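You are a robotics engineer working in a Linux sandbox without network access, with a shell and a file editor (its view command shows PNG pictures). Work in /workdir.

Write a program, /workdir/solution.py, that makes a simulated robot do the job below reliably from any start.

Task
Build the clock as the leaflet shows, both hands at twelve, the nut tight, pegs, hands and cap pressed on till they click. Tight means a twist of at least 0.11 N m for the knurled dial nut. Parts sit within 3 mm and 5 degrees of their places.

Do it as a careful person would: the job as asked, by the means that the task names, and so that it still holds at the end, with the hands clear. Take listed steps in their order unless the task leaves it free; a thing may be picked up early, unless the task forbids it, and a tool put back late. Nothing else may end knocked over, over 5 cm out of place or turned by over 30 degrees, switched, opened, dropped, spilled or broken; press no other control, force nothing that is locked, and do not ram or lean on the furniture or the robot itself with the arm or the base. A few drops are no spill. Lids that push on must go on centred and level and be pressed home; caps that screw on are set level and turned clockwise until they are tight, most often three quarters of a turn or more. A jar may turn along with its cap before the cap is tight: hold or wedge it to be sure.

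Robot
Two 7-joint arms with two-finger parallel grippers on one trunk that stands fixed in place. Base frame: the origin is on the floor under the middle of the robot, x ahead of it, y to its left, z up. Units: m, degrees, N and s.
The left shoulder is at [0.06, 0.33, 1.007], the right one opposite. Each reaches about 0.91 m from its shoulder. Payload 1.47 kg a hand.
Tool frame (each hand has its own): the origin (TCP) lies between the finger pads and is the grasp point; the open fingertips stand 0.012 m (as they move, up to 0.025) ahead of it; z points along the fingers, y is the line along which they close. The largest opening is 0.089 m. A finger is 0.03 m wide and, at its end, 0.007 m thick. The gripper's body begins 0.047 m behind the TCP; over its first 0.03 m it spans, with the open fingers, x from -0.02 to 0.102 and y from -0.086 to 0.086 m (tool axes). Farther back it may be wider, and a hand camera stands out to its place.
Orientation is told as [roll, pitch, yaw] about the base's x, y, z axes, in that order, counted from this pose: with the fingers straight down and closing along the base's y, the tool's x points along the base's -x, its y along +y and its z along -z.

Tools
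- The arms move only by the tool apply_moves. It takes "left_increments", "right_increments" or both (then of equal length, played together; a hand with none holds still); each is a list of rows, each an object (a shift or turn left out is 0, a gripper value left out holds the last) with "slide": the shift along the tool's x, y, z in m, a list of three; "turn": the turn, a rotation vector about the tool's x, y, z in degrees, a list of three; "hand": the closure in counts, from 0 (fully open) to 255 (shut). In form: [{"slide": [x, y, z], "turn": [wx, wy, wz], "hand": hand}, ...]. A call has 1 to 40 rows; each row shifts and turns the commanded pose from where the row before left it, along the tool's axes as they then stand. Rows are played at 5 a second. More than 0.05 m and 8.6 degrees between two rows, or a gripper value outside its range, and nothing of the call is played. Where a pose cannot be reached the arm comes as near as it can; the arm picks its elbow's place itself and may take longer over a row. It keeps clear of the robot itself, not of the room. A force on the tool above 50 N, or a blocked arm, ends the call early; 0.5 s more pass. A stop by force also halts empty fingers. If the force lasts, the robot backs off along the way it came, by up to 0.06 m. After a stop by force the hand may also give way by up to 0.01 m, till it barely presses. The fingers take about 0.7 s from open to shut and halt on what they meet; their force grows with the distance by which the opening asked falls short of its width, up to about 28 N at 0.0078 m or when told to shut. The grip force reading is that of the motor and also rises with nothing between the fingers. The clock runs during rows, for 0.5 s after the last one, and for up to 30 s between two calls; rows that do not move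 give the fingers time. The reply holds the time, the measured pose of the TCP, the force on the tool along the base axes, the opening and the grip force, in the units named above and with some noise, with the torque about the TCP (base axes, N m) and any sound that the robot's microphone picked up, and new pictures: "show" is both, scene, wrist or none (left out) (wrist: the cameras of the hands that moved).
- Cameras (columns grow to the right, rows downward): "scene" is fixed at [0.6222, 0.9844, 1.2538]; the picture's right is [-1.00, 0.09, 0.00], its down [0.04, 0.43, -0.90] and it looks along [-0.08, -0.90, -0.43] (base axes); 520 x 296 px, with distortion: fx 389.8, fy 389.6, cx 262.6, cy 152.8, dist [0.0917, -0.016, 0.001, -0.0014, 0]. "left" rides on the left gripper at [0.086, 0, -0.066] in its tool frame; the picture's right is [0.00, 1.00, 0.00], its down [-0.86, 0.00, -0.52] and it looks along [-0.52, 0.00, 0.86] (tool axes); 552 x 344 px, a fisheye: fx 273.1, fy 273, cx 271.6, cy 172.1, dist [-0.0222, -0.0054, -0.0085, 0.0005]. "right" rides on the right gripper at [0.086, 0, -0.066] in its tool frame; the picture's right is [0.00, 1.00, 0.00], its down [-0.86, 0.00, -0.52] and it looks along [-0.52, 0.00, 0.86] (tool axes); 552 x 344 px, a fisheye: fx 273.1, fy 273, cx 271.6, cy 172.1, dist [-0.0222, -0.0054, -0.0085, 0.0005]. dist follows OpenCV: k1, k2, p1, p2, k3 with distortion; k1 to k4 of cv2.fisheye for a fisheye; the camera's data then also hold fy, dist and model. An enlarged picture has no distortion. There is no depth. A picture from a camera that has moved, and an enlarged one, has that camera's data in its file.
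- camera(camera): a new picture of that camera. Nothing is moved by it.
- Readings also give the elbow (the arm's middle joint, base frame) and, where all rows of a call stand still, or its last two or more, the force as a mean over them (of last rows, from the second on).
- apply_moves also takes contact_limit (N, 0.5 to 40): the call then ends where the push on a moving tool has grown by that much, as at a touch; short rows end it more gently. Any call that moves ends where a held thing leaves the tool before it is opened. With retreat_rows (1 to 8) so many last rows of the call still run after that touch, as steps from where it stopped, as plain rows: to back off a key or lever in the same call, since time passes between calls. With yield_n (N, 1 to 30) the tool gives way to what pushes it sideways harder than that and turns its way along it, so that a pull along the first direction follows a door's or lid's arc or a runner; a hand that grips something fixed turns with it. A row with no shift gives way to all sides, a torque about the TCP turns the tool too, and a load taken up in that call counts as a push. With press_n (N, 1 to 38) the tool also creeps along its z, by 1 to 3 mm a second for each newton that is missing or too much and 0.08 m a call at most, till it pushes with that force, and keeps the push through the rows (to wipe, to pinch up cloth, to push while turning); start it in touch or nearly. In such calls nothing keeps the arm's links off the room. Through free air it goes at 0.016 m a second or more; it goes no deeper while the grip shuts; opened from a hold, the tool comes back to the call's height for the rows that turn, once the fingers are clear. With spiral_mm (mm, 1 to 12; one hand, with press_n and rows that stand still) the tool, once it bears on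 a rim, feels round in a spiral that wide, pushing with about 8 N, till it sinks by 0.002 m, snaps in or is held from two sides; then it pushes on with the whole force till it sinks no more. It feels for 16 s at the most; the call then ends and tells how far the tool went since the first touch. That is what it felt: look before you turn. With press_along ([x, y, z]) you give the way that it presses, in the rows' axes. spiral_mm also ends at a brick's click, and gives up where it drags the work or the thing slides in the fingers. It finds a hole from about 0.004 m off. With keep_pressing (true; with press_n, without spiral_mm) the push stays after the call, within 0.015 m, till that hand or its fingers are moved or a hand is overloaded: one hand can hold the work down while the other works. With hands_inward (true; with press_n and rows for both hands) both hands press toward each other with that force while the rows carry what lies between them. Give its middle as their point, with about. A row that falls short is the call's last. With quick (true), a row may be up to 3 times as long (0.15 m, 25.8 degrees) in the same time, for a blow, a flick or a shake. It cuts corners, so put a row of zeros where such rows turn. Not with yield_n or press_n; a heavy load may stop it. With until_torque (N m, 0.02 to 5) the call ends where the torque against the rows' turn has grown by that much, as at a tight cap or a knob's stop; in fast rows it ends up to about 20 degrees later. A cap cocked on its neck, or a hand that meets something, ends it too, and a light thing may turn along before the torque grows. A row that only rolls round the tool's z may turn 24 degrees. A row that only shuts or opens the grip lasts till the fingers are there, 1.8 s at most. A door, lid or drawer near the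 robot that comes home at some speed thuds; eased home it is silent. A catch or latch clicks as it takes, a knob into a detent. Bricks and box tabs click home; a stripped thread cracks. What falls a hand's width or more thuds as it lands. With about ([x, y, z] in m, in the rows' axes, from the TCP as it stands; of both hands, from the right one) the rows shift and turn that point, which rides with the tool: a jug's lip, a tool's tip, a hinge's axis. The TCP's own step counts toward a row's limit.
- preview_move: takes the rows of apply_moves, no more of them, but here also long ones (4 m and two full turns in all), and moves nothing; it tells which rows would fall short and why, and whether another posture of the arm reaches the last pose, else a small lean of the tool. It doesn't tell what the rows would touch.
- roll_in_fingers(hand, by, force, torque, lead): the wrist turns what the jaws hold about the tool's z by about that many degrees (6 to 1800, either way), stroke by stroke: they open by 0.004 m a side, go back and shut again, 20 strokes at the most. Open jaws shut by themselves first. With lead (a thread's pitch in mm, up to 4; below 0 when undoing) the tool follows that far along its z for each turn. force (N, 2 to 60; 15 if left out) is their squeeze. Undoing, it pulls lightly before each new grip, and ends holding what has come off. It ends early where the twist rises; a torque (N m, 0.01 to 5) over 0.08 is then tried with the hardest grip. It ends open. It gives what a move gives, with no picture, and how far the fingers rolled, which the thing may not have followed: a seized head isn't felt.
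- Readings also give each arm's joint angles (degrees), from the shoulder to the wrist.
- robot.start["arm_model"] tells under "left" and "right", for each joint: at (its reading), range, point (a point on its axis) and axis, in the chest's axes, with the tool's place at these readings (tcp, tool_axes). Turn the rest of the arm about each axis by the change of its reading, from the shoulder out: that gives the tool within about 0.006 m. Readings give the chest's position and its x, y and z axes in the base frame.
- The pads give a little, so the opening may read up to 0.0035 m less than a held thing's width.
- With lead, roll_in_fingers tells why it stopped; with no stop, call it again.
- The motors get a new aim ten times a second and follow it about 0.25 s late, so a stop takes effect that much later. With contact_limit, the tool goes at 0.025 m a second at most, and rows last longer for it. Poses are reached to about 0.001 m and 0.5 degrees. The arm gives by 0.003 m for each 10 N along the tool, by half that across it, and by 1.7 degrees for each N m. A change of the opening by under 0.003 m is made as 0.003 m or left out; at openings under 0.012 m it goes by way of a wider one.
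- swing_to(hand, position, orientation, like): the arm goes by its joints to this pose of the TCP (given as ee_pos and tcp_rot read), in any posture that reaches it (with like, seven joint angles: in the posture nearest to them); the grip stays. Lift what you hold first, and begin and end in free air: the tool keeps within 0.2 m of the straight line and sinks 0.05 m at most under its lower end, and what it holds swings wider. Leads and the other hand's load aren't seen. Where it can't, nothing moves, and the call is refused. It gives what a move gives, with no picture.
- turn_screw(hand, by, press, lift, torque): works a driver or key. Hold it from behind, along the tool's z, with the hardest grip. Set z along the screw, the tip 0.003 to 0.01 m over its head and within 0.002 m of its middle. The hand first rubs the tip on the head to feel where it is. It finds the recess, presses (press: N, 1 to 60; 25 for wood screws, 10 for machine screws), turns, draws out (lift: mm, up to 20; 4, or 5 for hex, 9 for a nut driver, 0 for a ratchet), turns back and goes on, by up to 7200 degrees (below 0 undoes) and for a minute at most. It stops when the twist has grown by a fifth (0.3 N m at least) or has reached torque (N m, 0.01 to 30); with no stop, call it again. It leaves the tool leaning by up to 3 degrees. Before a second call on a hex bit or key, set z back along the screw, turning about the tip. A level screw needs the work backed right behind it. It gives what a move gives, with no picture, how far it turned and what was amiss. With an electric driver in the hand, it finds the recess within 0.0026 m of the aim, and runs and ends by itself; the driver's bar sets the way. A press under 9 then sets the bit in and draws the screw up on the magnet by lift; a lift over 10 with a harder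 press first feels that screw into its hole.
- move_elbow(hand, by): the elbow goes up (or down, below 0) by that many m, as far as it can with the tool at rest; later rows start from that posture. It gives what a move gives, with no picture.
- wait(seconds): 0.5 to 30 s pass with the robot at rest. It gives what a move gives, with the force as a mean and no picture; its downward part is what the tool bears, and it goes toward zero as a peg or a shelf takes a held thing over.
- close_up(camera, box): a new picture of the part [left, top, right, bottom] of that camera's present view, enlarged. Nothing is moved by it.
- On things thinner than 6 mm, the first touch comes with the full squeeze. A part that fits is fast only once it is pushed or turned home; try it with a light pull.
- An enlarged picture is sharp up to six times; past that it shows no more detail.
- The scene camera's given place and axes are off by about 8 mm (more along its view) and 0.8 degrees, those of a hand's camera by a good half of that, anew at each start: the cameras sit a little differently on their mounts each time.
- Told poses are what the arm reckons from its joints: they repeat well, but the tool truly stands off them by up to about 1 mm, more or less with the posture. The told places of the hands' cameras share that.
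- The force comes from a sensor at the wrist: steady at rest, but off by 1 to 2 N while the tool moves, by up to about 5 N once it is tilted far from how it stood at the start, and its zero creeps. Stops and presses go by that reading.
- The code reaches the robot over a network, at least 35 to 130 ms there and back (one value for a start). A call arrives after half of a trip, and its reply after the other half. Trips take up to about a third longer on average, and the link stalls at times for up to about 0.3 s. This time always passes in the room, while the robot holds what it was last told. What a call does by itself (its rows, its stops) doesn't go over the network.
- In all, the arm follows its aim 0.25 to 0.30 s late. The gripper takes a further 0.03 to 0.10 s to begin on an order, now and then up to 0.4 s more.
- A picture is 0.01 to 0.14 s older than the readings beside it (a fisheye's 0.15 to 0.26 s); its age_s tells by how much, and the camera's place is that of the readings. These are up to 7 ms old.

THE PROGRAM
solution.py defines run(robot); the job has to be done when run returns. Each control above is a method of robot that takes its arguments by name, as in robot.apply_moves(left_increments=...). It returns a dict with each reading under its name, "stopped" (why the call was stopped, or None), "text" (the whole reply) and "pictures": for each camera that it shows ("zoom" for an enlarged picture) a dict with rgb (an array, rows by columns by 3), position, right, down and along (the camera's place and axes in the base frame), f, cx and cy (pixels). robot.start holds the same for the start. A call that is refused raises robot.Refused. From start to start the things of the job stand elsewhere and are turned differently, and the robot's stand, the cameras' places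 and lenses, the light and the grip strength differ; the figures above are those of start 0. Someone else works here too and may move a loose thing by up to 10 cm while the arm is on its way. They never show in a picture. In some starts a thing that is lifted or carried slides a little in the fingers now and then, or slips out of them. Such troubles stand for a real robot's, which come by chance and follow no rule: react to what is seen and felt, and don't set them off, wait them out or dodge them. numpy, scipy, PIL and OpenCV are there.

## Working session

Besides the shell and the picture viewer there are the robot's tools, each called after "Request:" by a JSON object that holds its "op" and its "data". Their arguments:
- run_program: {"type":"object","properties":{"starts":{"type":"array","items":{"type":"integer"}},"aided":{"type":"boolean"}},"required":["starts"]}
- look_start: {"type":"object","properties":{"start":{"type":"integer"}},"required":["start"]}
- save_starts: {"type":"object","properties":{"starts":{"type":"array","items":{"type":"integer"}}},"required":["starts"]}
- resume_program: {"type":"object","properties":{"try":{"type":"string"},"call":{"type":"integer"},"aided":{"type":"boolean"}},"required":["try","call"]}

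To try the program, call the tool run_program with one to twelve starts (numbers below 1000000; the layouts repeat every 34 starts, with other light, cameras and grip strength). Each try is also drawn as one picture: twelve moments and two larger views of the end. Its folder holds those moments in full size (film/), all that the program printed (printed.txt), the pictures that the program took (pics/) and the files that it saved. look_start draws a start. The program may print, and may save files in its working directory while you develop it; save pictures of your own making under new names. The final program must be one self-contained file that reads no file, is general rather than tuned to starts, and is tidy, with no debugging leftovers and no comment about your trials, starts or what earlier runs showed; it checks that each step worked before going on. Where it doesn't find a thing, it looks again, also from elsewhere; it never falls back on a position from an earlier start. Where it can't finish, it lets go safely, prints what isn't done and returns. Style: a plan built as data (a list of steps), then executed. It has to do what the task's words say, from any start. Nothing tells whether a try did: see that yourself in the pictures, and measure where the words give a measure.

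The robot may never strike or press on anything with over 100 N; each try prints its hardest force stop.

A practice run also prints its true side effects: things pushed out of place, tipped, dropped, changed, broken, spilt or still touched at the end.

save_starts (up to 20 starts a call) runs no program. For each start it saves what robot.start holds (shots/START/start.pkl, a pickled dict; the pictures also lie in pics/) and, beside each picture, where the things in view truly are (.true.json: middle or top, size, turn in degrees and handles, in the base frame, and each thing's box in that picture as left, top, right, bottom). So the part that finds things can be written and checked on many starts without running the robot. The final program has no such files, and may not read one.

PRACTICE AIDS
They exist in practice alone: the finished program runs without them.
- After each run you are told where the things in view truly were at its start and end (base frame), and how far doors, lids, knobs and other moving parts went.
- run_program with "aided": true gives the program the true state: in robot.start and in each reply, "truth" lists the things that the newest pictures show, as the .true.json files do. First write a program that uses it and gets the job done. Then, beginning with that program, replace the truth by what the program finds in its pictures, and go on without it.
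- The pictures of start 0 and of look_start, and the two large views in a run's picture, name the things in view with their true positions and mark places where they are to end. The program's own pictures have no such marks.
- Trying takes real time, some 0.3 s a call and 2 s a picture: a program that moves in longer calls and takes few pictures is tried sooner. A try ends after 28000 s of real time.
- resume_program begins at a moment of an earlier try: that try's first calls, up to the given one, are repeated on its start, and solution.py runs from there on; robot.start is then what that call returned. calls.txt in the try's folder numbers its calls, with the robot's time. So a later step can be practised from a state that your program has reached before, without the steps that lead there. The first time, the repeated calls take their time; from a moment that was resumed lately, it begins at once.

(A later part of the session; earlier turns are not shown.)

```bash
cd /workdir && cat src/d_grips.py; sed -n 1,260p src/e_bench.py
```

```text
# ---------------------------------------------------------------- choosing a grip

def surroundings(views, solid, floor):
    """Points on the things round a part: what is colourful in all views, and not the part itself."""
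    across, up = np.arange(-45, 45.1, 1.25), np.arange(2, 29, 1.5)
    cells = floor + MM * np.stack(np.meshgrid(across, across, up), axis=-1)
    filled, count = sample(views[-1].silhouette(solid, 0.8 * MM), views[-1].pixels(cells)) < 0.5, 0
    for view in views:
        pixels = view.pixels(cells)
        filled &= ~view.shows(pixels) | (sample(view.colourful(), pixels) > 0.5)
        count = count + view.shows(pixels)
    filled = binary_opening(filled & (count > 1), np.ones((2, 2, 2)))
    return cells[filled & ~binary_erosion(filled)]


def pinch(point, heading, tilt, width, back=None):
    """The tool's pose at which the pads' lower corners stand either side of a point, so far behind it."""
    R = lean(heading, tilt)
    back = 3 * MM * np.cos(np.radians(2 * tilt)) if back is None else back
    lift = 31 * MM * np.sin(np.radians(max(-tilt, 0)))
    return Pose(point - back * level(heading) + lift * UP - R @ [-15 * MM, 0.0, tip_reach(width)], R)


class Grip:
    """A way to hold a part: its pose in the tool's frame, its width there, and how awkward that is."""

    def __init__(self, part, pose, tool, width, room, cost=0.0, tips=False):
        self.part, self.held, self.width = part, tool.inverse() @ pose, width
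        self.opening, self.cost, self.tips, self.source = width + room, cost, tips, pose
        self.ready = False             # whether the part can be fitted from this grip

    def tool(self, pose):
        """Where the tool is when the part has this pose."""
        return pose @ self.held.inverse()

    def upright(self, point, heading):
        """Where the tool is when it leans toward the heading and the part stands upright at the point."""
        R = lean(heading, np.degrees(np.arctan2(self.held.R[0, 2], -self.held.R[2, 2])))
        return Pose(point - R @ self.held.p, R)


ROOMS = ((9 * MM, 0.0), (4.5 * MM, 0.5))


def upright_grips(part, pose, heading, lows, tilts):
    """Grips across a part that stands as it is to end; lows and tilts are listed from the best on."""
    width = part.width * part.mm
    return [Grip(part, pose, pinch(pose.p + low * MM * UP, heading + turn, tilt, width), width, room,
                 cost + abs(turn) / 100 + 0.3 * lows.index(low) + 0.2 * tilts.index(tilt))
            for turn in range(-80, 81, 20) for low in lows for tilt in tilts for room, cost in ROOMS]


def stem_grips(peg, pose):
    """Grips on the stem of a lying peg that leave its head free for the other hand."""
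    width, heading = 4.7 * peg.mm, heading_of(pose.R[:, 2])
    return [Grip(peg, pose, pinch(pose.p - below * peg.mm * UP, heading, 0, width, (31 + gap) * MM),
                 width, 0.8 * room, cost + 0.15 * gap + 0.3 * (below < 4))
            for gap in (2.5, 5) for below in (4.6, 2.2) for room, cost in ROOMS]


def loose_grips(part, pose, bearing):
    """Grips that do to carry a round part to a free place; some of them can tip it over there."""
    solid = np.vstack(part.solid(pose))
    along, ways = pose.local(solid)[:, 2], []
    middle, width = pose([0, 0, part.height / 2 * part.mm]), part.width * part.mm
    if abs(pose.R[2, 2]) < 0.7:
        axis, floor = heading_of(pose.R[:, 2]), solid[:, 2].min()
        ways += [(middle, floor, axis + turn, width, turn == 0) for turn in (0, 180)]
        ways += [(pose([0, 0, (along.min() + along.max()) / 2]), floor, axis + turn, np.ptp(along), False)
                 for turn in (90, 270)]
    else:
        for heading in bearing + np.arange(0, 360, 20):
            ways += [(middle, middle[2] - part.height / 2 * part.mm, heading, width, True)]
            if isinstance(part, Peg) and not is_upright(pose):
                ways += [(pose.p, pose.p[2], heading, 4.7 * part.mm, True)]
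    stances = [(0, 15), (0, 4), (0, 27), (-5, 4), (25, 3), (45, 0)]
    return [Grip(part, pose, pinch(np.r_[point[:2], floor + low * MM], heading, tilt, width, back * MM), width, room,
                 cost + abs(wrap(heading - bearing)) / 400 + abs(back - 15) / 50 + abs(tilt) / 80 + low / 8,
                 tips and tilt < 0)
            for point, floor, heading, width, tips in ways for tilt, back in stances
            for low in ((1.2, 3.2, 5.5) if tilt >= 0 else (1.0,)) for room, cost in ROOMS]


def clearance(tool, grip, things):
    """How far the hand stays from the nearest of the points while it closes for a grip."""
    boxes = np.vstack([hand_boxes(grip.opening), finger_boxes(grip.width + 2 * MM)])
    low = np.array([lowest(tool, box[None]) for box in boxes]) < things[:, 2].max(initial=0) + 5 * MM
    return gap_to_boxes(tool.local(things), boxes[low])


def best_grip(arm, grips, pose, things, least):
    """The grip within reach that keeps best clear of the things, if by the least gap; else None."""
    best, most = None, -np.inf
    for grip in sorted(grips, key=lambda grip: grip.cost):
        if 2.0 - grip.cost <= most:
            break
        if arm.reaches(grip.tool(pose)):
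            gap = clearance(grip.tool(pose), grip, things)
            worth = min(gap / MM, 2.0) - grip.cost
            if gap >= least and worth > most and arm.can_take(grip.tool(pose)):
                best, most = grip, worth
    return best


# ---------------------------------------------------------------- the work place

# Offsets at which to feel for a hole, the nearest first, in units of their spacing.
FEELERS = [np.zeros(3)] + [ring * level(60 * (k + 0.5) / ring) for ring in (1, 2) for k in range(6 * ring)]


class Bench:
    """What is known of the table and the clock, and the ways of handling things on them.

    Each arm keeps its own idea of the clock's pose, as the arms' errors differ; its origin is on the table.
    """

    def __init__(self, robot):
        self.left, self.right = self.arms = Arm(robot, "left"), Arm(robot, "right")
        self.left.clock = self.right.clock = Pose([0.68, 0.0, 0.74])
        self.mm, self.middle = MM, None
        self.face, self.pegs = CASE_TOP, {}
        self.landmark = None           # the part by which the shaft is told, and its height
        self.laid = {}                 # where a part was last put down or missed
        self.seen = {"left": [], "right": []}

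    def other(self, arm):
        return self.right if arm is self.left else self.left

    def on_table(self, arm, point, height=0.0):
        return np.r_[point[:2], arm.clock.p[2] + height * self.mm]

    def on_clock(self, arm, height):
        return arm.clock + height * self.mm * UP

    def hole(self, arm, hour):
        return arm.clock(self.mm * (RING_RADIUS * level(-30 * hour) + DIAL_TOP * UP))

    # -- getting about

    def travel(self, arm, goal, **options):
        """Up, across and down."""
        if apart(goal.p, arm.pose.p) > 0.02 or np.linalg.norm(arm.pose.turn_to(goal)) > 10:
            arm.swing(goal, arm.clock.p[2] + 0.095)
        return arm.move(goal, **{"rest": 3, "step": 0.025, **options})

    def park(self, arm):
        rest = Pose([0.46, np.copysign(0.48, arm.shoulder[1]), arm.shoulder[2]], lean(0, 25))
        if np.linalg.norm(arm.pose.p - rest.p) > 0.02:
            self.travel(arm, rest, rest=1)

    def use(self, arm):
        """Makes room for an arm."""
        self.park(self.other(arm))
        return arm

    def arm_for(self, point):
        beside = point[1] - self.right.clock.p[1]
        if abs(beside) > 0.09:
            return self.use(self.left if beside > 0 else self.right)
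        return self.use(min(self.arms, key=lambda arm: apart(arm.shoulder, point)))

    def look_from(self, arm, point, distance, tilt=20.0, above=12.0, aside=0.0, turn=0.0):
        """Brings the camera over a point, leaning further where the reach asks for it."""
        for more in sorted(range(-30, 40, 3), key=abs):
            pose = arm.aim(point, distance, arm.bearing(point) + turn, tilt + more, above, aside)
            if arm.reaches(pose) and lowest(pose, hand_boxes(arm.opening)) > arm.clock.p[2] + 0.075:
                return self.travel(arm, pose)
        raise Trouble("a place cannot be looked at")

    # -- the clock

    def heading_by_hanger(self, view, ring, table):
        """The heading of twelve o'clock, where the red hanger is; None if that is not seen."""
        hanger = ring[3] / RING_RADIUS * np.vstack([circle(6, 5, 8) + [97, 0, 0], block((84, 88), (-2, 2), (31,))])
        places = np.array([Pose([*ring[:2], table], spin(UP, ring[4] + 30 * hour))(hanger) for hour in range(12)])
        scores = (sample(view.tint("red"), view.pixels(places)) * view.unhidden(places)).mean(axis=1)
        return ring[4] + 30 * np.argmax(scores) if scores.max() > 0.25 else None

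    def calibrate_arm(self, arm):
        """Seeks the case, and learns from it the camera's mount, the table's height and the kit's size."""
        self.use(arm)
        for shift in [(0, 0), (0, -0.12), (0, 0.12), (-0.1, 0), (0.1, 0)]:
            spot = self.other(arm).clock.p + [*shift, 0.02]
            self.look_from(arm, spot, 0.33, 25, 5)
            view = arm.view(spot, 0.2)
            for ring in rings_among(dark_holes(Chart(view, Pose(spot), 0.22, 0.5 * MM), 2.7 * MM), 8):
                if self.heading_by_hanger(view, ring, ring[2] - CASE_TOP * MM) is None:
                    continue
                ring = calibrate(arm, ring)
                self.mm = 0.995 * ring[3] / RING_RADIUS
                table = ring[2] - CASE_TOP * self.mm + 1.2 * MM
                self.look_from(arm, ring[:3], 0.28)
                view = arm.view(ring[:3], 0.14)
                around = view.pixels(np.r_[ring[:2], table] + circle(88 * self.mm))
                grey = np.median([sample(view.rgb[..., c], around) for c in range(3)], axis=1)
                arm.grey = arm.grey * grey / grey.mean()
                heading = self.heading_by_hanger(view, ring, table)
                if heading is not None:
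                    arm.clock = Pose([*ring[:2], table], spin(UP, heading))
                    self.middle = arm.clock.p
                    log('calibrated', arm.side, pstr(arm.clock), self.mm)
                    return arm.jaws(0.03)
        raise Trouble("the case is not found")

    def see_clock(self, arm, view):
        """Finds the clock in a view by its holes and pegs; tells whether that worked."""
        face = self.on_clock(arm, self.face).p
        marks = [dark_holes(Chart(view, Pose(face), 0.22, 0.5 * MM), 2.75 * self.mm)]
        for colour in set(self.pegs.values()):
            heads = Chart(view, Pose(face + Peg.height / 2 * self.mm * UP), 0.22, 0.5 * MM)
            marks.append(blobs(heads, view.tint(colour), 4 * MM, 0.3, 0.01)[:16] - heads.plane.p + face)
        before = heading_of(arm.clock.R[:, 0])
        for ring in sorted(rings_among(np.vstack(marks), 7), key=lambda ring: apart(ring[:3], face)):
            heading = self.heading_by_hanger(view, ring, arm.clock.p[2])
            if heading is None and apart(ring[:3], face) < 0.01:
                heading = before + wrap(ring[4] - before, 30)
            if heading is not None and abs(ring[3] / self.mm / RING_RADIUS - 1) < 0.03:
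                shift = self.on_table(arm, ring) - arm.clock.p
                log('clock', arm.side, mm3(shift), round(wrap(heading), 2))
                for each in self.arms:
                    each.clock = Pose(each.clock.p + shift, spin(UP, heading))
                return True
        return False

    def sight_clock(self, arm):
        """Looks at the clock, and round about if it has been moved; returns the view."""
        self.use(arm)
        for shift in [(0, 0), (0, 0.08), (0, -0.08), (-0.08, 0), (0.06, 0)]:
            spot = self.on_clock(arm, self.face).p + [*shift, 0]
            self.look_from(arm, spot, 0.27)
            view = arm.view(spot, 0.16 if any(shift) else 0.125)
            show(view, [], 'clock')
            if self.see_clock(arm, view):
                return view
        raise Trouble("the clock is not found")

    def clock_points(self, arm):
        """Points on the clock as it stands, for the hand to keep clear of."""
        radius = DIAL_RADIUS if self.face == DIAL_TOP else 71.2
        rings = [circle(r, self.face - 1, int(2 * r)) for r in np.arange(radius, 48, -6)]
        posts = [block((0, 83, 90), (-3, 3), range(6, 32, 5)), block((0,), (0,), range(32, 60, 4))]
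        return arm.clock(self.mm * np.vstack(rings + posts))

    def find_shaft(self, arm):
        """The foot of the shaft, by a close look from where the arm is."""
        part, height = self.landmark
        view = arm.view(self.on_clock(arm, 45).p, 0.025)
        pose, quality = part.fit([view], self.on_clock(arm, height), (2, 2, 0, 0, 0, 2))
        log('shaft', mm3(pose.p - self.on_clock(arm, height).p), round(quality, 2))
        show(view, [part.solid(pose)], 'shaft')
        if quality < 0.4:
            raise Trouble("the shaft is not where it was")
        return self.on_table(arm, pose.p)

    # -- finding parts

    def is_built_in(self, arm, point):
        """Whether what is seen at a point is the hanger or something that is fitted already."""
        places = [arm.clock(np.array([97, 0, 0]) * self.mm), arm.clock.p]
        return any(apart(point, place) < 0.012 for place in places + [self.hole(arm, hour) for hour in self.pegs])

    def rests_at(self, arm, part, point):
        if self.face == DIAL_TOP and apart(point, arm.clock.p) < DIAL_RADIUS * self.mm:
            return (DIAL_TOP,)
        if apart(point, arm.clock.p) < 71.2 * self.mm:
            return CASE_TOP, POCKET_FLOOR
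        return part.rests

    def overview(self, spot):
        arm = self.arm_for(spot)
        self.look_from(arm, self.on_table(arm, spot), 0.31, 16, 15)
        return arm, arm.view(self.on_table(arm, spot), 0.15)

    def spot(self, arm, view, part, middle):
        """The places in an overview at which the part seems to lie."""
        rests = {*part.rests, *self.rests_at(arm, part, arm.clock.p)}
        found = []
        for pose, quality in part.sightings([view], self.on_table(arm, middle), 0.14, rests, 1,
                                            lambda pose, rest: rest in self.rests_at(arm, part, pose.p)):
            log('  spot', part.name, mm3(pose.p), round(quality, 2), round(part.likeness([view], pose), 1))
            if quality > 0.45 and not self.is_built_in(arm, pose.p):
                found.append(pose.p)
        self.seen[arm.side] += found
        return found

    def candidates(self, part):
        """Places to look for a part: where it was left, its side of the table, then all the rest."""
        side = self.seen[part.side] or [self.middle + [-0.05, 0.3 if part.side == "left" else -0.3, 0]]
        first = self.laid.pop(part.name, None)
        if first is not None:
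            yield first
        spots = self.middle + block((-0.11, 0.07), np.arange(-0.54, 0.55, 0.18), (0,))
        spots = spots[np.argsort(apart(spots, np.median(side, axis=0) if first is None else first))]
        for middle in [*spots, *(spots[:8] + [-0.05, 0.08, 0])]:
            try:
                arm, view = self.overview(middle)
            except Trouble:
                continue
            show(view, [], 'over')
            yield from self.spot(arm, view, part, middle)[:3]

    def inspect(self, arm, part, spot):
        """Looks at a place from three sides; returns the part's pose there and the things round it, or None."""
        rests, views = self.rests_at(arm, part, spot), []
        middle = self.on_table(arm, spot, rests[0] + 6)
        for tilt, aside in ((38, 30), (38, -30), (16, 0)):
            self.look_from(arm, middle, 0.22, tilt, 15, aside)
            views.append(arm.view(middle, 0.045 + part.extent))
        for pose, quality in part.sightings(views, self.on_table(arm, spot), 0.025, rests, 3)[:1]:
            log('inspect', part.name, pstr(pose), 'tilt %.0f' % angle_between(pose.R[:, 2], UP), round(quality, 2), round(part.likeness(views, pose), 1))
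            show(views[-1], [part.solid(pose)], 'inspect')
            if quality > 0.5 and not self.is_built_in(arm, pose.p):
                solid = part.solid(pose)
                things = surroundings(views, solid, np.r_[pose.p[:2], np.vstack(solid)[:, 2].min()])
                blade = np.linspace(pose.p + 0.012 * pose.R[:, 0], pose.p + 0.03 * pose.R[:, 0], 8)
                return pose, np.vstack([things, self.clock_points(arm), blade[:8 * isinstance(part, Hand)] + 2 * MM * UP])
        return None

    def find(self, part):
        for spot in self.candidates(part):
            arm = self.arm_for(spot)
            found = self.inspect(arm, part, spot) if apart(spot, arm.shoulder) < 0.88 else None
            if found:
                return (arm, *found)
        raise Trouble(f"no {part.name} is found")

    # -- handling parts

    def check_hold(self, arm):
        if arm.opening < max(0.5 * arm.grip.width, arm.grip.width - 6 * MM):
            raise Trouble(f"the {arm.grip.part.name} is not in the fingers")

    def pick(self, arm, grip):
        part, pose = grip.part, grip.source
        self.laid[part.name] = pose.p
        self.travel(arm, grip.tool(pose) + 0.035 * UP, opening=grip.opening)
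        view = arm.view(pose.p, part.extent)
        closer, quality = part.fit_at_rest([view], pose)
        log('close', mm3(closer.p - pose.p), round(quality, 2), 'w %.1f' % (grip.width * 1000), 'cost %.2f' % grip.cost, pstr(grip.held))
        show(view, [part.solid(closer)], 'close')
        if quality < 0.3 or apart(closer.p, pose.p) > 3.5 * MM:
            raise Trouble(f"the {part.name} has moved")
        tool = grip.tool(closer if quality > 0.55 else pose)
        arm.settle(tool + 0.018 * UP, 0.4 * MM, 3)
        if arm.lower(tool, 3, 3 * MM) > (3.5 if part.height < 2 else 2.0) * MM:
            raise Trouble(f"something is in the way of the {part.name}")
        arm.jaws(grip.width - 1.2 * MM if part.soft else 0)
        log('picked', mm3(arm.pose.p - tool.p), 'w %.1f' % (arm.opening * 1000), arm.force)
        grip.held.p += arm.pose.local(tool.p) * [1, 0, 1]
        arm.grip = grip
        arm.move(arm.pose + 0.018 * UP, step=5 * MM, rest=0)
        self.check_hold(arm)

    def look_in_hand(self, arm, spread):
        """Corrects the held part's pose in the fingers by a picture."""
        self.check_hold(arm)
        part, held = arm.grip.part, arm.grip.held
        view = arm.hand_view(held.p, part.extent)
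        seen, quality = part.fit([view], held, spread)
        log('in hand', mm3(seen.p - held.p), np.round(held.turn_to(seen), 1), round(quality, 2))
        show(view, [part.solid(seen)], 'hand')
        if quality > 0.5:
```

```bash
cd /workdir && sed -n 260,430p src/e_bench.py; cat dev/main.py dev/build.py dev/sh.py dev/head.py dev/hook.py
```

```text
        if quality > 0.5:
            arm.grip.held = seen
        return quality

    def free_places(self, arm):
        """The roomiest places among those where parts have lain, and points on the things about them."""
        middle = self.on_table(arm, np.median(self.seen[arm.side], axis=0), TRAY_FLOOR)
        self.look_from(arm, middle, 0.3, 16, 15)
        view = arm.view(middle, 0.15)
        points = middle + np.stack(np.meshgrid(*[np.arange(-0.13, 0.131, 0.002)] * 2, 0), axis=-1)[:, :, 0]
        taken = (sample(view.colourful(), view.pixels(points)) > 0.5) & view.unhidden(points)
        taken = binary_opening(taken) | (apart(points, arm.clock.p) < 0.115)
        room = distance_transform_edt(~taken & view.unhidden(points)) * 0.002
        inner = (apart(points, middle) < 0.09) & (points[..., 0] > middle[0] - 0.04)
        worth = (np.minimum(room, 0.04) - 0.05 * apart(points, middle)) * inner
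        edges = points[taken & ~binary_erosion(taken)]
        return ([points[int(row), int(column)] for column, row in peaks(worth, 0.01, 8)[:8]],
                np.vstack([edges + height * MM * UP for height in (2, 9, 16)]))

    def lay_down(self, arm, tip=0.0):
        """Puts what the arm holds on a free place, tipped by so many degrees."""
        grip, part = arm.grip, arm.grip.part
        tool = grip.tool(grip.source)
        tilt = np.degrees(np.arctan2(tool.R[2, 0], -tool.R[2, 2])) + tip
        places, things = self.free_places(self.use(arm))
        options = []
        for place in places:
            for turn in range(-90, 91, 15):
                pose = Pose(place, lean(arm.bearing(place) + turn, tilt) @ grip.held.R)
                lying = isinstance(part, Peg) and abs(pose.R[2, 2]) < 0.7
                pose = pose + 0.011 * lying * level(heading_of(pose.R[:, 2]))
                pose = pose + (place[2] - np.vstack(part.solid(pose))[:, 2].min()) * UP
                grips = [grip] + stem_grips(part, pose)[:lying]
                if all(arm.reaches(each.tool(pose) + [0.008, 0, -0.008]) for each in grips):
                    gap = min(clearance(each.tool(pose), each, things) for each in grips)
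                    askew = angle_between(pose.R[:, 0], arm.clock.R[:, 0]) / 10 if part.keyed else abs(turn) / 60
                    options.append((min(gap / MM, 12) - askew, pose))
        if not options:
            raise Trouble(f"there is no free place for the {part.name}")
        worth, pose = max(options, key=lambda option: option[0])
        self.travel(arm, grip.tool(pose) + 0.03 * UP, rest=1)
        height = arm.lower(grip.tool(pose) + -0.009 * UP, step=2.5 * MM)
        log('laid', mm3(pose.p), 'worth %.1f' % worth, 'height %.1f' % (height * 1000 - 9))
        self.laid[part.name] = pose.p
        self.release(arm)

    def release(self, arm, room=7 * MM):
        arm.jaws(min(arm.opening + room, WIDEST))
        arm.grip = None
        arm.rise(0.045)

    def relocate(self, arm, part, pose, things):
        """Carries a part to a free place, and tips it there if it lies on a wrong face."""
        grips = loose_grips(part, pose, arm.bearing(pose.p))
        tipping = best_grip(arm, [grip for grip in grips if grip.tips and part.must_tip(pose)], pose, things, 0)
        grip = tipping or best_grip(arm, grips, pose, things, -2 * MM)
        if grip is None:
            raise Trouble(f"the {part.name} cannot be gripped")
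        log('relocate', 'tips' if tipping else '', 'gap %.1f' % (1000 * clearance(grip.tool(pose), grip, things)))
        self.pick(arm, grip)
        self.lay_down(arm, 60 if tipping else 0)

    def take(self, part, ready_grips):
        """Picks a part up by one of the grips that ready_grips(arm, pose) lists; returns the arm."""
        for arm in self.arms:
            if arm.grip and arm.grip.ready:
                return self.use(arm)
            if arm.grip:
                self.lay_down(arm)
        for _ in range(5):
            arm, pose, things = self.find(part)
            grip = best_grip(arm, ready_grips(arm, pose), pose, things, 0.5 * MM)
            if grip:
                grip.ready = True
                self.pick(arm, grip)
                return arm
            self.relocate(arm, part, pose, things)
        raise Trouble(f"the {part.name} does not come to lie so that it can be taken")

    def hand_over(self, giver, tilt):
        """The other hand takes, by its head and leaning so much, the peg that the giver holds by its stem."""
        taker, peg = self.other(giver), giver.grip.part
        sign, width = np.sign(taker.shoulder[1]), peg.width * self.mm
        offer = spin([0, 1, 0], -30) @ lean(90 * sign, 45 + tilt / 2)

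        def taking(pose):
            axes = Pose(pose.p, axes_about(pose.R[:, 2], -offer[:, 2]))
            return Grip(peg, axes, axes @ pinch(2 * MM * UP, 0, tilt, width), width, 11 * MM)

        over_tray = self.on_table(giver, np.median(self.seen[giver.side], axis=0), 100)
        for place in np.linspace(over_tray, [0.52, 0.0, over_tray[2]], 12):
            tool = Pose(place - offer @ giver.grip.held.p, offer)
            grip = taking(tool @ giver.grip.held)
            if giver.reaches(tool) and taker.stretch(grip.tool(grip.source)) < 0.58:
                break
        self.travel(giver, tool + -0.05 * offer[:, 2])
        if self.look_in_hand(giver, (0.3, 2, 2, 3, 2, 0)) < 0.3:
            giver.grip.ready = False
            raise Trouble(f"the {peg.name} sits badly in the fingers")
        grip = taking(tool @ giver.grip.held + (taker.clock.p - giver.clock.p))
        axis = grip.source.R[:, 2]
        self.travel(taker, grip.tool(grip.source) + (0.05 * axis + [0, 0.05 * sign, 0]), opening=grip.opening, rest=1)
        giver.move(tool, step=0.02)
        pose = giver.pose @ giver.grip.held + (taker.clock.p - giver.clock.p)
        taker.move(taking(pose).tool(taking(pose).source) + 0.018 * axis, step=0.015, rest=3)
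        view = taker.view(pose.p, 0.025)
        seen, quality = peg.fit([view], pose, (2, 2, 0.5, 1, 1, 0))
        log('meet', mm3(pose.p), mm3(pose.local(seen.p)), round(quality, 2), 'tilt', tilt, giver.joints, taker.joints)
        show(view, [peg.solid(seen)], 'meet')
        grip = taking(seen if quality > 0.5 else pose)
        taker.move(grip.tool(grip.source), step=4 * MM, contact_limit=4)
        self.check_hold(giver)
        taker.jaws(0)
        log('taken', mm3(taker.pose.p - grip.tool(grip.source).p), 'w %.1f' % (taker.opening * 1000), taker.force)
        grip.held.p += taker.pose.local(grip.tool(grip.source).p) * [1, 0, 1]
        taker.grip, grip.ready, grip.source = grip, True, Pose()
        self.check_hold(taker)
        giver.jaws(0.014)
        giver.grip = None
        giver.move(giver.pose + -0.02 * axis, giver.pose + -(0.02 * axis + 0.08 * offer[:, 2]), step=0.015)
        return self.use(taker)

    def feel_in(self, arm, goal, start, through, spacing):
        """Lowers a held part from start toward the goal, trying round about until it gets under through."""
        for offset in FEELERS:
            target = goal + spacing * offset
            arm.settle(target + start * UP, 0.3 * MM, 4)
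            height = arm.lower(target)
            if height > through and apart(arm.pose.p, target.p) > 0.6 * MM:
                height = arm.lower(Pose([*arm.pose.p[:2], goal.p[2]], goal.R), 3.5)
            log('feel', mm3(spacing * offset), mm3(arm.pose.p - target.p), 'through %.1f' % (through * 1000))
            if height < through:
                return height
            self.check_hold(arm)
            start = height + 2 * MM
        arm.grip.ready = False
        raise Trouble(f"the {arm.grip.part.name} does not go into place")

    def push_home(self, arm, top, opening, travel):
        """Presses on a part with the fingertips until it clicks; top is where its top's middle is when home."""
        for tilt in range(10, 60, 3):
            goal = pinch(top, arm.bearing(top), tilt, opening, back=0.5 * MM)
            if arm.reaches(goal + -0.025 * UP):
                break
        self.travel(arm, goal + (travel + 0.02) * UP, opening=opening)
        arm.settle(goal + (travel + 2 * MM) * UP, 0.4 * MM, 3)
        height = arm.lower(goal + -3 * MM * UP) - 3 * MM
        log('fingertips', 'tilt', tilt, 'height %.1f' % (height * 1000))
        height -= arm.press(38, height + 3 * MM, goal.local(top))
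        arm.rise(0.04)
        return height

    def recover(self):
        """After a trouble: lifts the hands clear, and notes what they no longer hold."""
        for arm in self.arms:
            if arm.grip:
                try:
                    self.check_hold(arm)
                except Trouble:
                    self.laid[arm.grip.part.name], arm.grip = arm.pose.p, None
        if apart(self.left.pose.p, self.right.pose.p) < 0.2:
            for arm in self.arms:
                arm.shift(-0.06 * arm.pose.R[:, 2], step=0.015)
        for arm in self.arms:
            arm.rise(max(0.0, arm.clock.p[2] + 0.095 - lowest(arm.pose, hand_boxes(arm.opening))))
def run(robot):
    job = restore(robot); B, first = job if job else (Bench(REC), 0)
    global TRIES
    TRIES = DEV_TRIES; ok = True
    try:
        for i, (name, kind, *details) in list(enumerate(PLAN))[first:LAST]:
            log('=====', i, name)
            if i > first: save((B, i), str(i))
            if not carry_out(REC, kind(B, *details)): print('FAILED', i, name); ok = False; break
        if ok and LAST < len(PLAN): save((B, LAST), str(LAST))
        elif ok: finish(REC, B); print('built')
    except Exception:
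        log(traceback.format_exc()); print('CRASH', traceback.format_exc()[-300:])
"""build.py script [run state]: dev build of solution.py; env LAST, TRIES"""
import sys,glob,base64,zlib,pickle,re,os
sys.path.insert(0,'/workdir/dev')
parts=['dev/head.py']+sorted(glob.glob('src/*.py'))+['dev/rec.py','dev/hook.py']
text=''.join(open(f).read() for f in parts); state=''
if len(sys.argv)>2:
    d=glob.glob(f'runs/{sys.argv[2]}*')[0] if not os.path.isdir('runs/'+sys.argv[2]) else 'runs/'+sys.argv[2]; raw=open(f'{d}/state_{sys.argv[3]}.pkl','rb').read()
    state=base64.b64encode(zlib.compress(raw)).decode()
    n=int(re.findall(r'SAVED %s call (\d+)'%sys.argv[3],open(d+'/log.txt').read())[-1])
    print('resume',d,'own call',n,'of',len(open(d+'/calls.txt').read().splitlines()))
text+='\nSTATE = %r\nLAST = %s\nDEV_TRIES = %s\n'%(state,os.environ.get('LAST',99),os.environ.get('TRIES',3))+open(sys.argv[1]).read()
compile(text,'solution.py','exec'); open('solution.py','w').write(text)
"""sh.py run [first last] [n] [size]: montage of the debug pictures"""
import sys; sys.path.insert(0,'/workdir/dev')
from load import *
d=rundir(sys.argv[1]); a=sys.argv[2:]
lo,hi=(int(a[0]),int(a[1])) if a else (0,10**6)
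fs=[f for f in sorted(glob.glob(d+'/d[0-9]*.jpg')) if lo<=int(os.path.basename(f)[1:5])<=hi and (len(a)<5 or any(w in f for w in a[4].split(',')))]
ims=[]
for f in fs[:40]:
    im=cv2.imread(f)[:,:,::-1].copy(); cv2.putText(im,os.path.basename(f)[1:-4],(4,22),0,0.8,(255,255,0),2); ims.append(im)
print(len(fs)); grid(ims,int(a[2]) if len(a)>2 else 4,'/workdir/v/a.png',int(a[3]) if len(a)>3 else 400)
import sys, types
__name__ = 'sol'
class _M(types.ModuleType):
    def __getattr__(s, k):
        try: return globals()[k]
        except KeyError: raise AttributeError(k)
sys.modules['sol'] = _M('sol')


def save(job, name):
    with open('state_%s.pkl' % name, 'wb') as f: pickle.dump((REC.n + REC.n0, job), f)
    log('SAVED', name, 'call', REC.n + REC.n0)
def restore(robot):
    global REC
    if not STATE:
        REC = Recorder(robot); REC.n0 = 0; return None
    REC = Recorder(robot)
    n, job = pickle.loads(zlib.decompress(base64.b64decode(STATE))); REC.n0 = n
    return job
def mm3(v): return np.round(np.asarray(v) * 1000, 2).tolist()
def note(arm, what, reply=None):
    log(what, 'p', mm3(arm.pose.p), 'F', arm.force.tolist(), 'w %.1f' % (arm.opening * 1000), *([[l.split('; the commanded')[0][:170] for l in said(reply) if not l.startswith('stops so')]] if reply else []))
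def show(view, groups=(), name=None):
    """draws outlines over a view and saves it"""
    im = np.clip(view.rgb, 0, 255).astype(np.uint8).copy()
    for pieces in groups:
        ends, sh, n = outline(view, pieces, 4.0)
        for p in view.pixels(between(pieces, ends, sh)):
            x, y = np.round(p).astype(int)
            if 0 < x < im.shape[1] and 0 <= y < im.shape[0]: im[y, x] = 255; im[y, x - 1] = 0
    cv2.imwrite('d%04d_%s.jpg' % (REC.n + REC.n0, name), im[:, :, ::-1], [cv2.IMWRITE_JPEG_QUALITY, 92])
def posed(part, pose): return [pose(part.mm * p) for p in part.pieces]
def pstr(pose): return mm3(pose.p), np.round(Rotation.from_matrix(pose.R).as_rotvec(degrees=True), 1).tolist()
```

```bash
cd /workdir && cat src/f_steps.py
```

```text
# ---------------------------------------------------------------- the steps

class Step:
    """One step of the leaflet: a part is put in its place, seen to sit there, and made fast."""

    kind, seat = None, 0.0         # the kind of part, and the height of its underside in the clock
    lows, tilts = (1.2, 3.0, 4.5), (32, 42, 22, 52)

    def __init__(self, bench):
        self.bench, self.arm = bench, bench.right
        self.part = self.kind and self.kind(bench.mm)

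    def place(self):
        raise NotImplementedError

    def fasten(self):
        pass

    def home(self, arm):
        """The part's pose in the finished clock."""
        return self.bench.on_clock(arm, self.seat)

    def goal(self, arm, grip, home):
        return grip.tool(home) if self.part.keyed else grip.upright(home.p, arm.bearing(home.p))

    def can_place(self, arm, grip):
        goal = self.goal(arm, grip, self.home(arm))
        return arm.reaches(goal + [0.004, 0, -0.01]) and arm.reaches(goal + [0.004, 0, 0.07])

    def grips(self, arm, pose):
        """The grips with which this arm can take the part from its pose into the clock."""
        if not is_upright(pose):
            return []
        heading = heading_of(pose.R[:, 0]) if self.part.keyed else arm.bearing(pose.p)
        return [grip for grip in upright_grips(self.part, pose, heading, self.lows, self.tilts)
                if self.can_place(arm, grip)]

    def take(self):
        self.arm = self.bench.take(self.part, self.grips)
        return self.arm

    def measure(self):
        """Looks at the clock; returns the part's pose against its home, or None if it is not about there."""
        view, home = self.bench.sight_clock(self.arm), self.home(self.arm)
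        view = self.arm.view(home.p, self.part.extent + 0.01)
        pose, quality = self.part.fit([view], home, (1, 1, 3, 0, 0, 4))
        log('sits', pstr(home.inverse() @ pose), round(quality, 2), round(self.part.likeness([view], pose), 1))
        show(view, [self.part.solid(pose)], 'sits')
        return home.inverse() @ pose if quality > 0.4 else None

    def sits(self):
        off = self.measure()
        return off is not None and np.linalg.norm(off.p[:2]) < 2.5 * MM


class FindCase(Step):
    """The case stays where it stands; it serves to calibrate the cameras."""

    def place(self):
        for arm in (self.bench.left, self.bench.right):
            self.bench.calibrate_arm(arm)

    def sits(self):
        return np.linalg.norm(self.bench.left.clock.p - self.bench.right.clock.p) < 4 * MM


class ClearRoundCase(Step):
    """Small parts that lie where the dial will overhang are moved to a free place."""

    def strays(self):
        bench = self.bench
        arm, view = bench.overview(bench.right.clock.p + [0, -0.1, 0])
        return [(part, spot) for part in (Peg(bench.mm, "teal"), Peg(bench.mm, "orange"), Cap(bench.mm))
                for spot in bench.spot(arm, view, part, bench.right.clock.p + [0, -0.1, 0])
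                if 72 < apart(spot, arm.clock.p) / bench.mm < DIAL_RADIUS + 24]

    def place(self):
        bench, self.moved = self.bench, self.strays()
        if self.moved:
            tray = bench.middle + [-0.05, -0.28, 0]
            bench.spot(*bench.overview(tray), Peg(bench.mm, "teal"), tray)
        for part, spot in self.moved:
            found = bench.inspect(bench.right, part, spot)
            if found:
                bench.relocate(bench.right, part, *found)

    def sits(self):
        return not (self.moved and self.strays())


class FitMovement(Step):
    kind, seat = Movement, POCKET_FLOOR

    def grips(self, arm, pose):
        width = self.part.width * self.part.mm
        grips = [Grip(self.part, pose, pinch(pose.p + 7.5 * MM * UP, heading_of(pose.R[:, 0]), tilt, width, 7.5 * MM),
                      width, 12 * MM, tilt / 100) for tilt in (28, 34, 40)]
        return [grip for grip in grips if self.can_place(arm, grip)]

    def place(self):
        bench, arm = self.bench, self.take()
        bench.sight_clock(arm)
        bench.travel(arm, arm.grip.tool(self.home(arm)) + 0.035 * UP)
        bench.look_in_hand(arm, (2, 2, 0.3, 0.3, 1, 1))
        goal = arm.grip.tool(self.home(arm))
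        if arm.lower(goal + 0.015 * UP, 4, 4 * MM) > 2 * MM:
            raise Trouble("the case is not where it was")
        bench.feel_in(arm, goal + -2 * MM * UP, 0.016, 4.5 * MM, 1.2 * MM)
        bench.release(arm)
        bench.landmark = self.part, self.seat


class Threaded(Step):
    """A part that goes over the shaft."""

    rest, slack = 0.0, 0.0         # how far above its seat it is let down to, and how much higher it may stick

    def over_shaft(self):
        """Brings the part over the shaft's tip; returns the tool's pose with the part at home."""
        bench, arm = self.bench, self.take()
        above = (SHAFT_TIP + 8 - self.seat) * bench.mm * UP
        goal = self.goal(arm, arm.grip, self.home(arm))
        bench.travel(arm, goal + (above + 0.03 * np.cross(goal.R[:, 1], UP) + 0.011 * self.part.keyed * goal.R[:, 1]))
        home = self.home(arm) + (bench.find_shaft(arm) - arm.clock.p)
        self.look_in_hand(arm)
        goal = self.goal(arm, arm.grip, home)
        arm.move(goal + above, step=0.015)
        return goal

    def look_in_hand(self, arm):
        self.bench.look_in_hand(arm, (2, 2, 0.3, 0.5, 2, 3))

    def thread(self):
        goal, mm = self.over_shaft(), self.bench.mm
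        start = (SHAFT_TIP + 2.5 - self.seat - self.rest) * mm
        return self.bench.feel_in(self.arm, goal + self.rest * mm * UP, start, self.slack * mm, 0.8 * MM)

    def place(self):
        self.thread()
        self.bench.release(self.arm, 9 * MM)


class FitRubberWasher(Threaded):
    kind, seat, rest, slack = RubberWasher, MOVEMENT_TOP, 5.0, 13.0
    lows, tilts = (-2.5,), (45, 52)

    def look_in_hand(self, arm):
        pass

    def place(self):
        """Rubber clings to the thread, so the fingers, astride the shaft, then slide it down."""
        super().place()
        bench, opening = self.bench, 13.5 * MM
        arm = self.arm = bench.arm_for(self.arm.clock.p)
        top = bench.on_clock(arm, self.seat + self.part.height).p
        for tilt in range(0, 40, 2):
            goal = pinch(top, arm.bearing(top), tilt, opening, back=(15 if tilt == 0 else 6) * MM)
            if arm.reaches(goal + -3 * MM * UP):
                break
        bench.travel(arm, goal + 0.05 * UP, opening=opening)
        arm.settle(goal + 0.042 * UP, 0.5 * MM, 3)
        log('ram', tilt, 1000 * arm.lower(goal + -1.5 * MM * UP, 4, 2.5 * MM) - 1.5)
        arm.rise(0.06)


class FitDial(Step):
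    """The left hand takes the dial by its near rim; the right hand's camera guides it over the shaft."""

    kind, seat = Dial, CASE_TOP

    def find(self):
        bench, part = self.bench, self.part
        for shift in [(0, 0.32), (0, 0.42), (0, 0.22), (-0.09, 0.32), (0.08, 0.32), (0, 0.1), (0, 0)]:
            arm, view = bench.overview(bench.middle + [*shift, 0])
            show(view, [], 'dial')
            for pose in part.guesses(view, bench.on_table(arm, bench.middle + [*shift, 0], part.rests[0]), 0.2):
                if bench.heading_by_hanger(view, np.r_[pose.p, RING_RADIUS * bench.mm, heading_of(pose.R[:, 0])],
                                           arm.clock.p[2]) is None:
                    return part.fit_holes(view, pose)
        raise Trouble("the dial is not found")

    def at_rim(self, rim, heading, lever, lifted, pitch, opening, gap=0.0):
        """The tool's pose, pitched down, with its lower finger under the rim; the dial is lifted about a pivot."""
        R, way = lean(heading, 90 - pitch) @ spin(UP, -90), level(heading)
        edge = rim + lever * (way - spin(np.cross(UP, way), lifted) @ way)
        across = spin(np.cross(UP, way), pitch) @ UP
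        return Pose(edge + (opening / 2 - gap) * across + (0.016 - tip_reach(opening)) * R[:, 2], R)

    def lift(self, arm):
        bench, thickness, pose = self.bench, self.part.thickness * self.bench.mm, self.find()
        log('dial', pstr(pose), (pose.p[2] - arm.clock.p[2]) / bench.mm)
        pose = Pose(bench.on_table(arm, pose.p, self.part.rests[0]), spin(UP, heading_of(pose.R[:, 0])))
        heading = heading_of(pose.R[:, 0])
        rim, lever = pose.p - DIAL_RADIUS * bench.mm * level(heading), (DIAL_RADIUS + 35) * bench.mm
        first = self.at_rim(rim, heading, lever, 0, 35, 0.026, 0.004)
        bench.travel(bench.use(arm), first + -0.03 * level(heading), opening=0.026)
        if arm.move(first, step=4 * MM, contact_limit=4)["stopped"]:
            arm.shift(-0.03 * level(heading), step=0.01)
            raise Trouble("something is in the way of the dial")
        angles = [(16 * share, 35 - 19 * share) for share in np.linspace(0, 1, 13)]
        openings = [0.004 + (0.016 * np.sin(np.radians(pitch - lifted)) + thickness) / np.cos(np.radians(pitch - lifted))
                    for lifted, pitch in angles]
        rows = arm.rows([self.at_rim(rim, heading, lever, *angle, opening)
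                         for angle, opening in zip(angles, openings)], 0.05, 8)
        for row, opening in list(zip(rows, openings))[::4]:
            row["hand"] = arm.counts(opening)
        arm.play(rows)
        arm.move(self.at_rim(rim, heading, lever, 16, 16, thickness), opening=0, rest=4)
        log('dial grip', 'w %.1f' % (arm.opening * 1000), arm.force, arm.joints)
        pivot = rim + lever * level(heading)
        arm.grip = Grip(self.part, pose.turned(np.cross(UP, level(heading)), 16, pivot), arm.pose, thickness, 0)
        arm.shift(0.06 * UP, step=8 * MM)
        bench.check_hold(arm)

    def watch(self, arm, eye):
        """Corrects the dial's pose in the fingers by the other hand's camera."""
        view = eye.view(self.bench.on_clock(eye, 40).p, 0.125)
        seen = self.part.fit_holes(view, arm.pose @ arm.grip.held)
        log('watch', pstr((arm.pose @ arm.grip.held).inverse() @ seen))
        show(view, [self.part.solid(seen)], 'watch')
        arm.grip.held = arm.pose.inverse() @ seen

    def place(self):
        bench, arm, eye = self.bench, self.bench.left, self.bench.right
        if not arm.grip:
            self.lift(arm)
        middle = bench.on_clock(eye, 35).p
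        bench.look_from(eye, middle, 0.28, 45, 8, turn=75 - eye.bearing(middle))
        eye.jaws(0)
        if not bench.see_clock(eye, eye.view(middle, 0.125)):
            raise Trouble("the case is not where it was")
        goal = lambda height: arm.grip.tool(bench.on_clock(eye, height) @ Pose(R=spin([0, 1, 0], 10)))
        arm.move(goal(95), goal(70), step=0.025, rest=3)
        log('dial over', arm.joints)
        for _ in range(2):
            self.watch(arm, eye)
            arm.settle(goal(62), 0.3 * MM, 5)
        bench.feel_in(arm, goal(48), 14 * bench.mm, 2 * MM, 1.5 * MM)
        bench.feel_in(arm, goal(35.5), 12.5 * bench.mm, 2 * MM, 0.7 * MM)
        heading, lever, thickness = heading_of(arm.pose.R[:, 2]), 160 * bench.mm, arm.grip.width
        rim = arm.pose.p - self.at_rim(np.zeros(3), heading, lever, 10, 10, thickness).p
        arm.grip = None
        for lifted, pitch, opening in ((9.5, 12, 0.010), (7, 22, 0.022), (3, 30, 0.036), (-1, 35, 0.044)):
            arm.move(self.at_rim(rim, heading, lever, lifted, pitch, opening), opening=opening, step=3 * MM, sweep=2)
        back = arm.pose + -0.04 * level(heading)
        arm.move(back, back + 0.1 * UP, step=0.01)

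    def sits(self):
        bench, eye = self.bench, self.bench.use(self.bench.right)
        bench.look_from(eye, self.home(eye).p, 0.27)
        view = eye.view(self.home(eye).p, 0.125)
        off = self.home(eye).inverse() @ self.part.fit_holes(view, self.home(eye))
        log('sits', pstr(off))
        show(view, [], 'sits')
        return np.linalg.norm(off.p) < 3 * MM and np.linalg.norm(Pose().turn_to(off)) < 2

    def fasten(self):
        self.bench.face, self.bench.landmark = DIAL_TOP, (Sleeve(self.bench.mm), 0.0)


class Pressed(Step):
    """A part that is pushed home till it clicks: in the grip first, and then with the fingertips."""

    travel, astride, clicked = 0.0, 0.0, False

    def press_in_grip(self, height):
        arm, arm.clicked = self.arm, False
        arm.press(17, height + 2 * MM, arm.grip.held.p)
        self.bench.release(arm)
        self.clicked = arm.clicked

    def fasten(self):
        if not self.clicked:
            arm = self.arm = self.bench.arm_for(self.home(self.arm).p)
            arm.clicked, top = False, self.home(arm).p + self.part.height * self.bench.mm * UP
            height = self.bench.push_home(arm, top, self.astride, self.travel * self.bench.mm)
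            self.clicked = arm.clicked or -3 * MM < height < -1.0 * MM
            if not (self.clicked and self.sits()):
                raise Trouble(f"the {self.part.name} has not clicked")


class FitPeg(Pressed):
    lows, tilts, travel = (2.0,), (25, 35, 45, 55), Peg.stem

    def __init__(self, bench, colour, hour):
        super().__init__(bench)
        self.part, self.hour = Peg(bench.mm, colour), hour

    def home(self, arm):
        return Pose(self.bench.hole(arm, self.hour))

    def tilt_for(self, arm):
        """The least lean with which an arm reaches the hole; None if it does not."""
        home, width = self.home(arm), self.part.width * self.part.mm
        return next((tilt for tilt in range(30, 61, 5) if self.can_place(
            arm, Grip(self.part, home, pinch(home.p, arm.bearing(home.p), tilt, width), width, 0))), None)

    def grips(self, arm, pose):
        if abs(pose.R[2, 2]) < 0.15 and self.tilt_for(self.bench.other(arm)):
            return stem_grips(self.part, pose)
        return super().grips(arm, pose)

    def place(self):
        bench, arm, stem = self.bench, self.take(), Peg.stem * self.bench.mm
        if arm.grip.width < Peg.radius * bench.mm:
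            arm = self.arm = bench.hand_over(arm, self.tilt_for(bench.other(arm)))
        hole = self.home(arm).p
        bench.travel(arm, self.goal(arm, arm.grip, Pose(hole)) + (0.033 * UP - 0.02 * level(arm.bearing(hole))))
        view = arm.view(hole, 0.03)
        holes = dark_holes(Chart(view, Pose(hole), 0.01, 0.15 * MM), 2.9 * bench.mm)
        log('hole', mm3(holes - hole))
        show(view, [], 'hole')
        if not len(holes):
            raise Trouble(f"the hole at {self.hour} is not where it was")
        bench.look_in_hand(arm, (2, 2, 0.3, 0.5, 1, 0))
        goal = self.goal(arm, arm.grip, Pose(holes[0]))
        beside = goal + 5.5 * MM * unit((arm.clock.p - hole) * [1, 1, 0])
        arm.move(beside + (stem + 6 * MM) * UP, step=0.01)
        face = arm.lower(beside)
        log('face %.1f' % ((face - stem) * 1000))
        arm.rise(2 * MM)
        self.press_in_grip(bench.feel_in(arm, goal, face + 2 * MM, face - 1.2 * MM, 2 * MM))

    def fasten(self):
        super().fasten()
        self.bench.pegs[self.hour] = self.part.colour


class FitBrassWasher(Threaded):
    kind, seat, rest, slack = BrassWasher, DIAL_TOP, 4.6, 2.5
    lows, tilts = (-3.0,), (35, 45, 52)


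class FitNut(Threaded):
    kind, seat, rest, slack = Nut, 29.0, 1.0, 4.2
    twist = 0.13                   # N m, to be read at least

    def at_nut(self, arm, turn, tilt):
        """The tool's pose with the TCP on the shaft and the fingertips beside the nut."""
        foot = self.bench.on_clock(arm, self.seat + 1.8).p
        pose = Pose(foot, lean(arm.bearing(foot) + turn, tilt))
        return pose + (foot[2] - lowest(pose, finger_boxes(self.part.width * self.part.mm))) * UP

    def turn(self, arm, angles, **options):
        """Turns clockwise about the shaft, pushing down so that the case stays put."""
        down = -arm.pose.R.T @ UP
        return arm.play([{"turn": (angle * down).tolist()} for angle in angles],
                        press_n=7, press_along=down.tolist(), **options)

    def try_twist(self, arm, idle):
        """Turns on in small steps until the pads slip; returns the twist that the nut took."""
        twists = []
        for _ in range(14):
            self.turn(arm, (2.5, 0, 0, 0), keep_pressing=True)
            twists.append(arm.moment[2] - idle)
            if len(twists) > 4 and not 0.06 < np.mean(twists[-3:]) < 0.19:
                break
        log('twists', np.round(twists, 2))
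        return np.mean(twists[-min(6, len(twists) - 2):])

    def fasten(self):
        bench = self.bench
        arm = self.arm = bench.arm_for(self.arm.clock.p)
        opening = self.part.width * bench.mm + 8 * MM
        bench.sight_clock(arm)
        tilt = next((tilt for tilt in range(6, 40, 2) if arm.reaches(self.at_nut(arm, 60, tilt) + [0.004, 0, -0.008])
                     and arm.reaches(self.at_nut(arm, -60, tilt) + [0.004, 0, -0.008])), 40)
        start, stiff = self.at_nut(arm, 60, tilt), False
        bench.travel(arm, start + 0.04 * UP, opening=opening)
        if arm.lower(start, 4, 4 * MM) > 2 * MM:
            raise Trouble("the nut is not where it was")
        for _ in range(26):
            arm.settle(start, 0.35 * MM, 3)
            idle = np.mean([arm.shift(np.zeros(3)) and arm.moment[2] for _ in range(6)]) if stiff else 0.0
            arm.jaws(0)
            if arm.opening < opening - 0.012:
                raise Trouble("the nut is not in the fingers")
            tight = stiff and self.try_twist(arm, idle) > self.twist
            stiff = not stiff and bool(self.turn(arm, [5] * 24, until_torque=0.11)["stopped"])
            log('stroke', tilt, stiff, tight, arm.moment, mm3(arm.pose.p - start.p))
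            arm.shift(np.zeros(3))
            arm.jaws(opening)
            if tight:
                return arm.rise(0.05)
            arm.move(start + MM * UP, rest=0)
        raise Trouble("the nut does not get tight")


class FitHand(Threaded, Pressed):
    astride = 7 * MM

    def place(self):
        self.press_in_grip(self.thread())

    def fasten(self):
        super().fasten()
        self.bench.landmark = self.part, self.seat


class FitHourHand(FitHand):
    kind, seat, slack, travel = HourHand, 38.0, 5.5, 7.0


class FitMinuteHand(FitHand):
    kind, seat, slack, travel = MinuteHand, 45.4, 9.0, 13.0


class FitCap(Threaded, Pressed):
    kind, seat, travel = Cap, 52.3, 7.0

    def place(self):
        goal, arm = self.over_shaft(), self.arm
        beside = goal + 4.2 * self.bench.mm * goal.R[:, 1]
        arm.settle(beside + 0.01 * UP, 0.4 * MM, 3)
        tip = arm.lower(beside)
        log('tip %.1f' % (tip * 1000))
        arm.rise(2 * MM)
        self.press_in_grip(self.bench.feel_in(arm, goal, tip + 2 * MM, tip - 1.2 * MM, 0.9 * MM))


# ---------------------------------------------------------------- the job

PLAN = [
    ("find the case", FindCase),
    ("clear the table round the case", ClearRoundCase),
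    ("put the movement in the case", FitMovement),
    ("put the rubber washer on the shaft", FitRubberWasher),
    ("put the dial on", FitDial),
    *[(f"press an orange peg in at {hour}", FitPeg, "orange", hour) for hour in (12, 3, 6, 9)],
    *[(f"press a teal peg in at {hour}", FitPeg, "teal", hour) for hour in (1, 2, 4, 5, 7, 8, 10, 11)],
    ("put the brass washer on the shaft", FitBrassWasher),
    ("screw the nut tight", FitNut),
    ("press the hour hand on at twelve", FitHourHand),
    ("press the minute hand on at twelve", FitMinuteHand),
    ("press the cap on", FitCap),
]
TRIES = 6


def carry_out(robot, step):
    """Does a step, again if need be; tells whether it is done."""
    for attempt in range(TRIES):
        try:
            if attempt:
                step.bench.recover()
            if not (attempt and step.part and step.sits()):
                step.place()
                if not step.sits():
                    raise Trouble("the part does not sit in its place")
            step.fasten()
            return True
        except (Trouble, robot.Refused) as trouble:
            log('TROUBLE', trouble)
            print("  trouble:", trouble)
    return False


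def finish(robot, bench):
    """Puts down whatever is still held and takes the hands clear."""
    for action in [bench.recover, *(lambda arm=arm: arm.grip and bench.lay_down(arm) for arm in bench.arms),
                   *(lambda arm=arm: bench.park(arm) for arm in bench.arms)]:
        try:
            action()
        except (Trouble, robot.Refused) as trouble:
            print("  trouble:", trouble)


def run(robot):
    bench, left_over = Bench(robot), []
    for name, kind, *details in PLAN:
        if left_over or not carry_out(robot, kind(bench, *details)):
            left_over.append(name)
    finish(robot, bench)
    print("Not done: " + "; ".join(left_over) if left_over else "The clock is built.")
```

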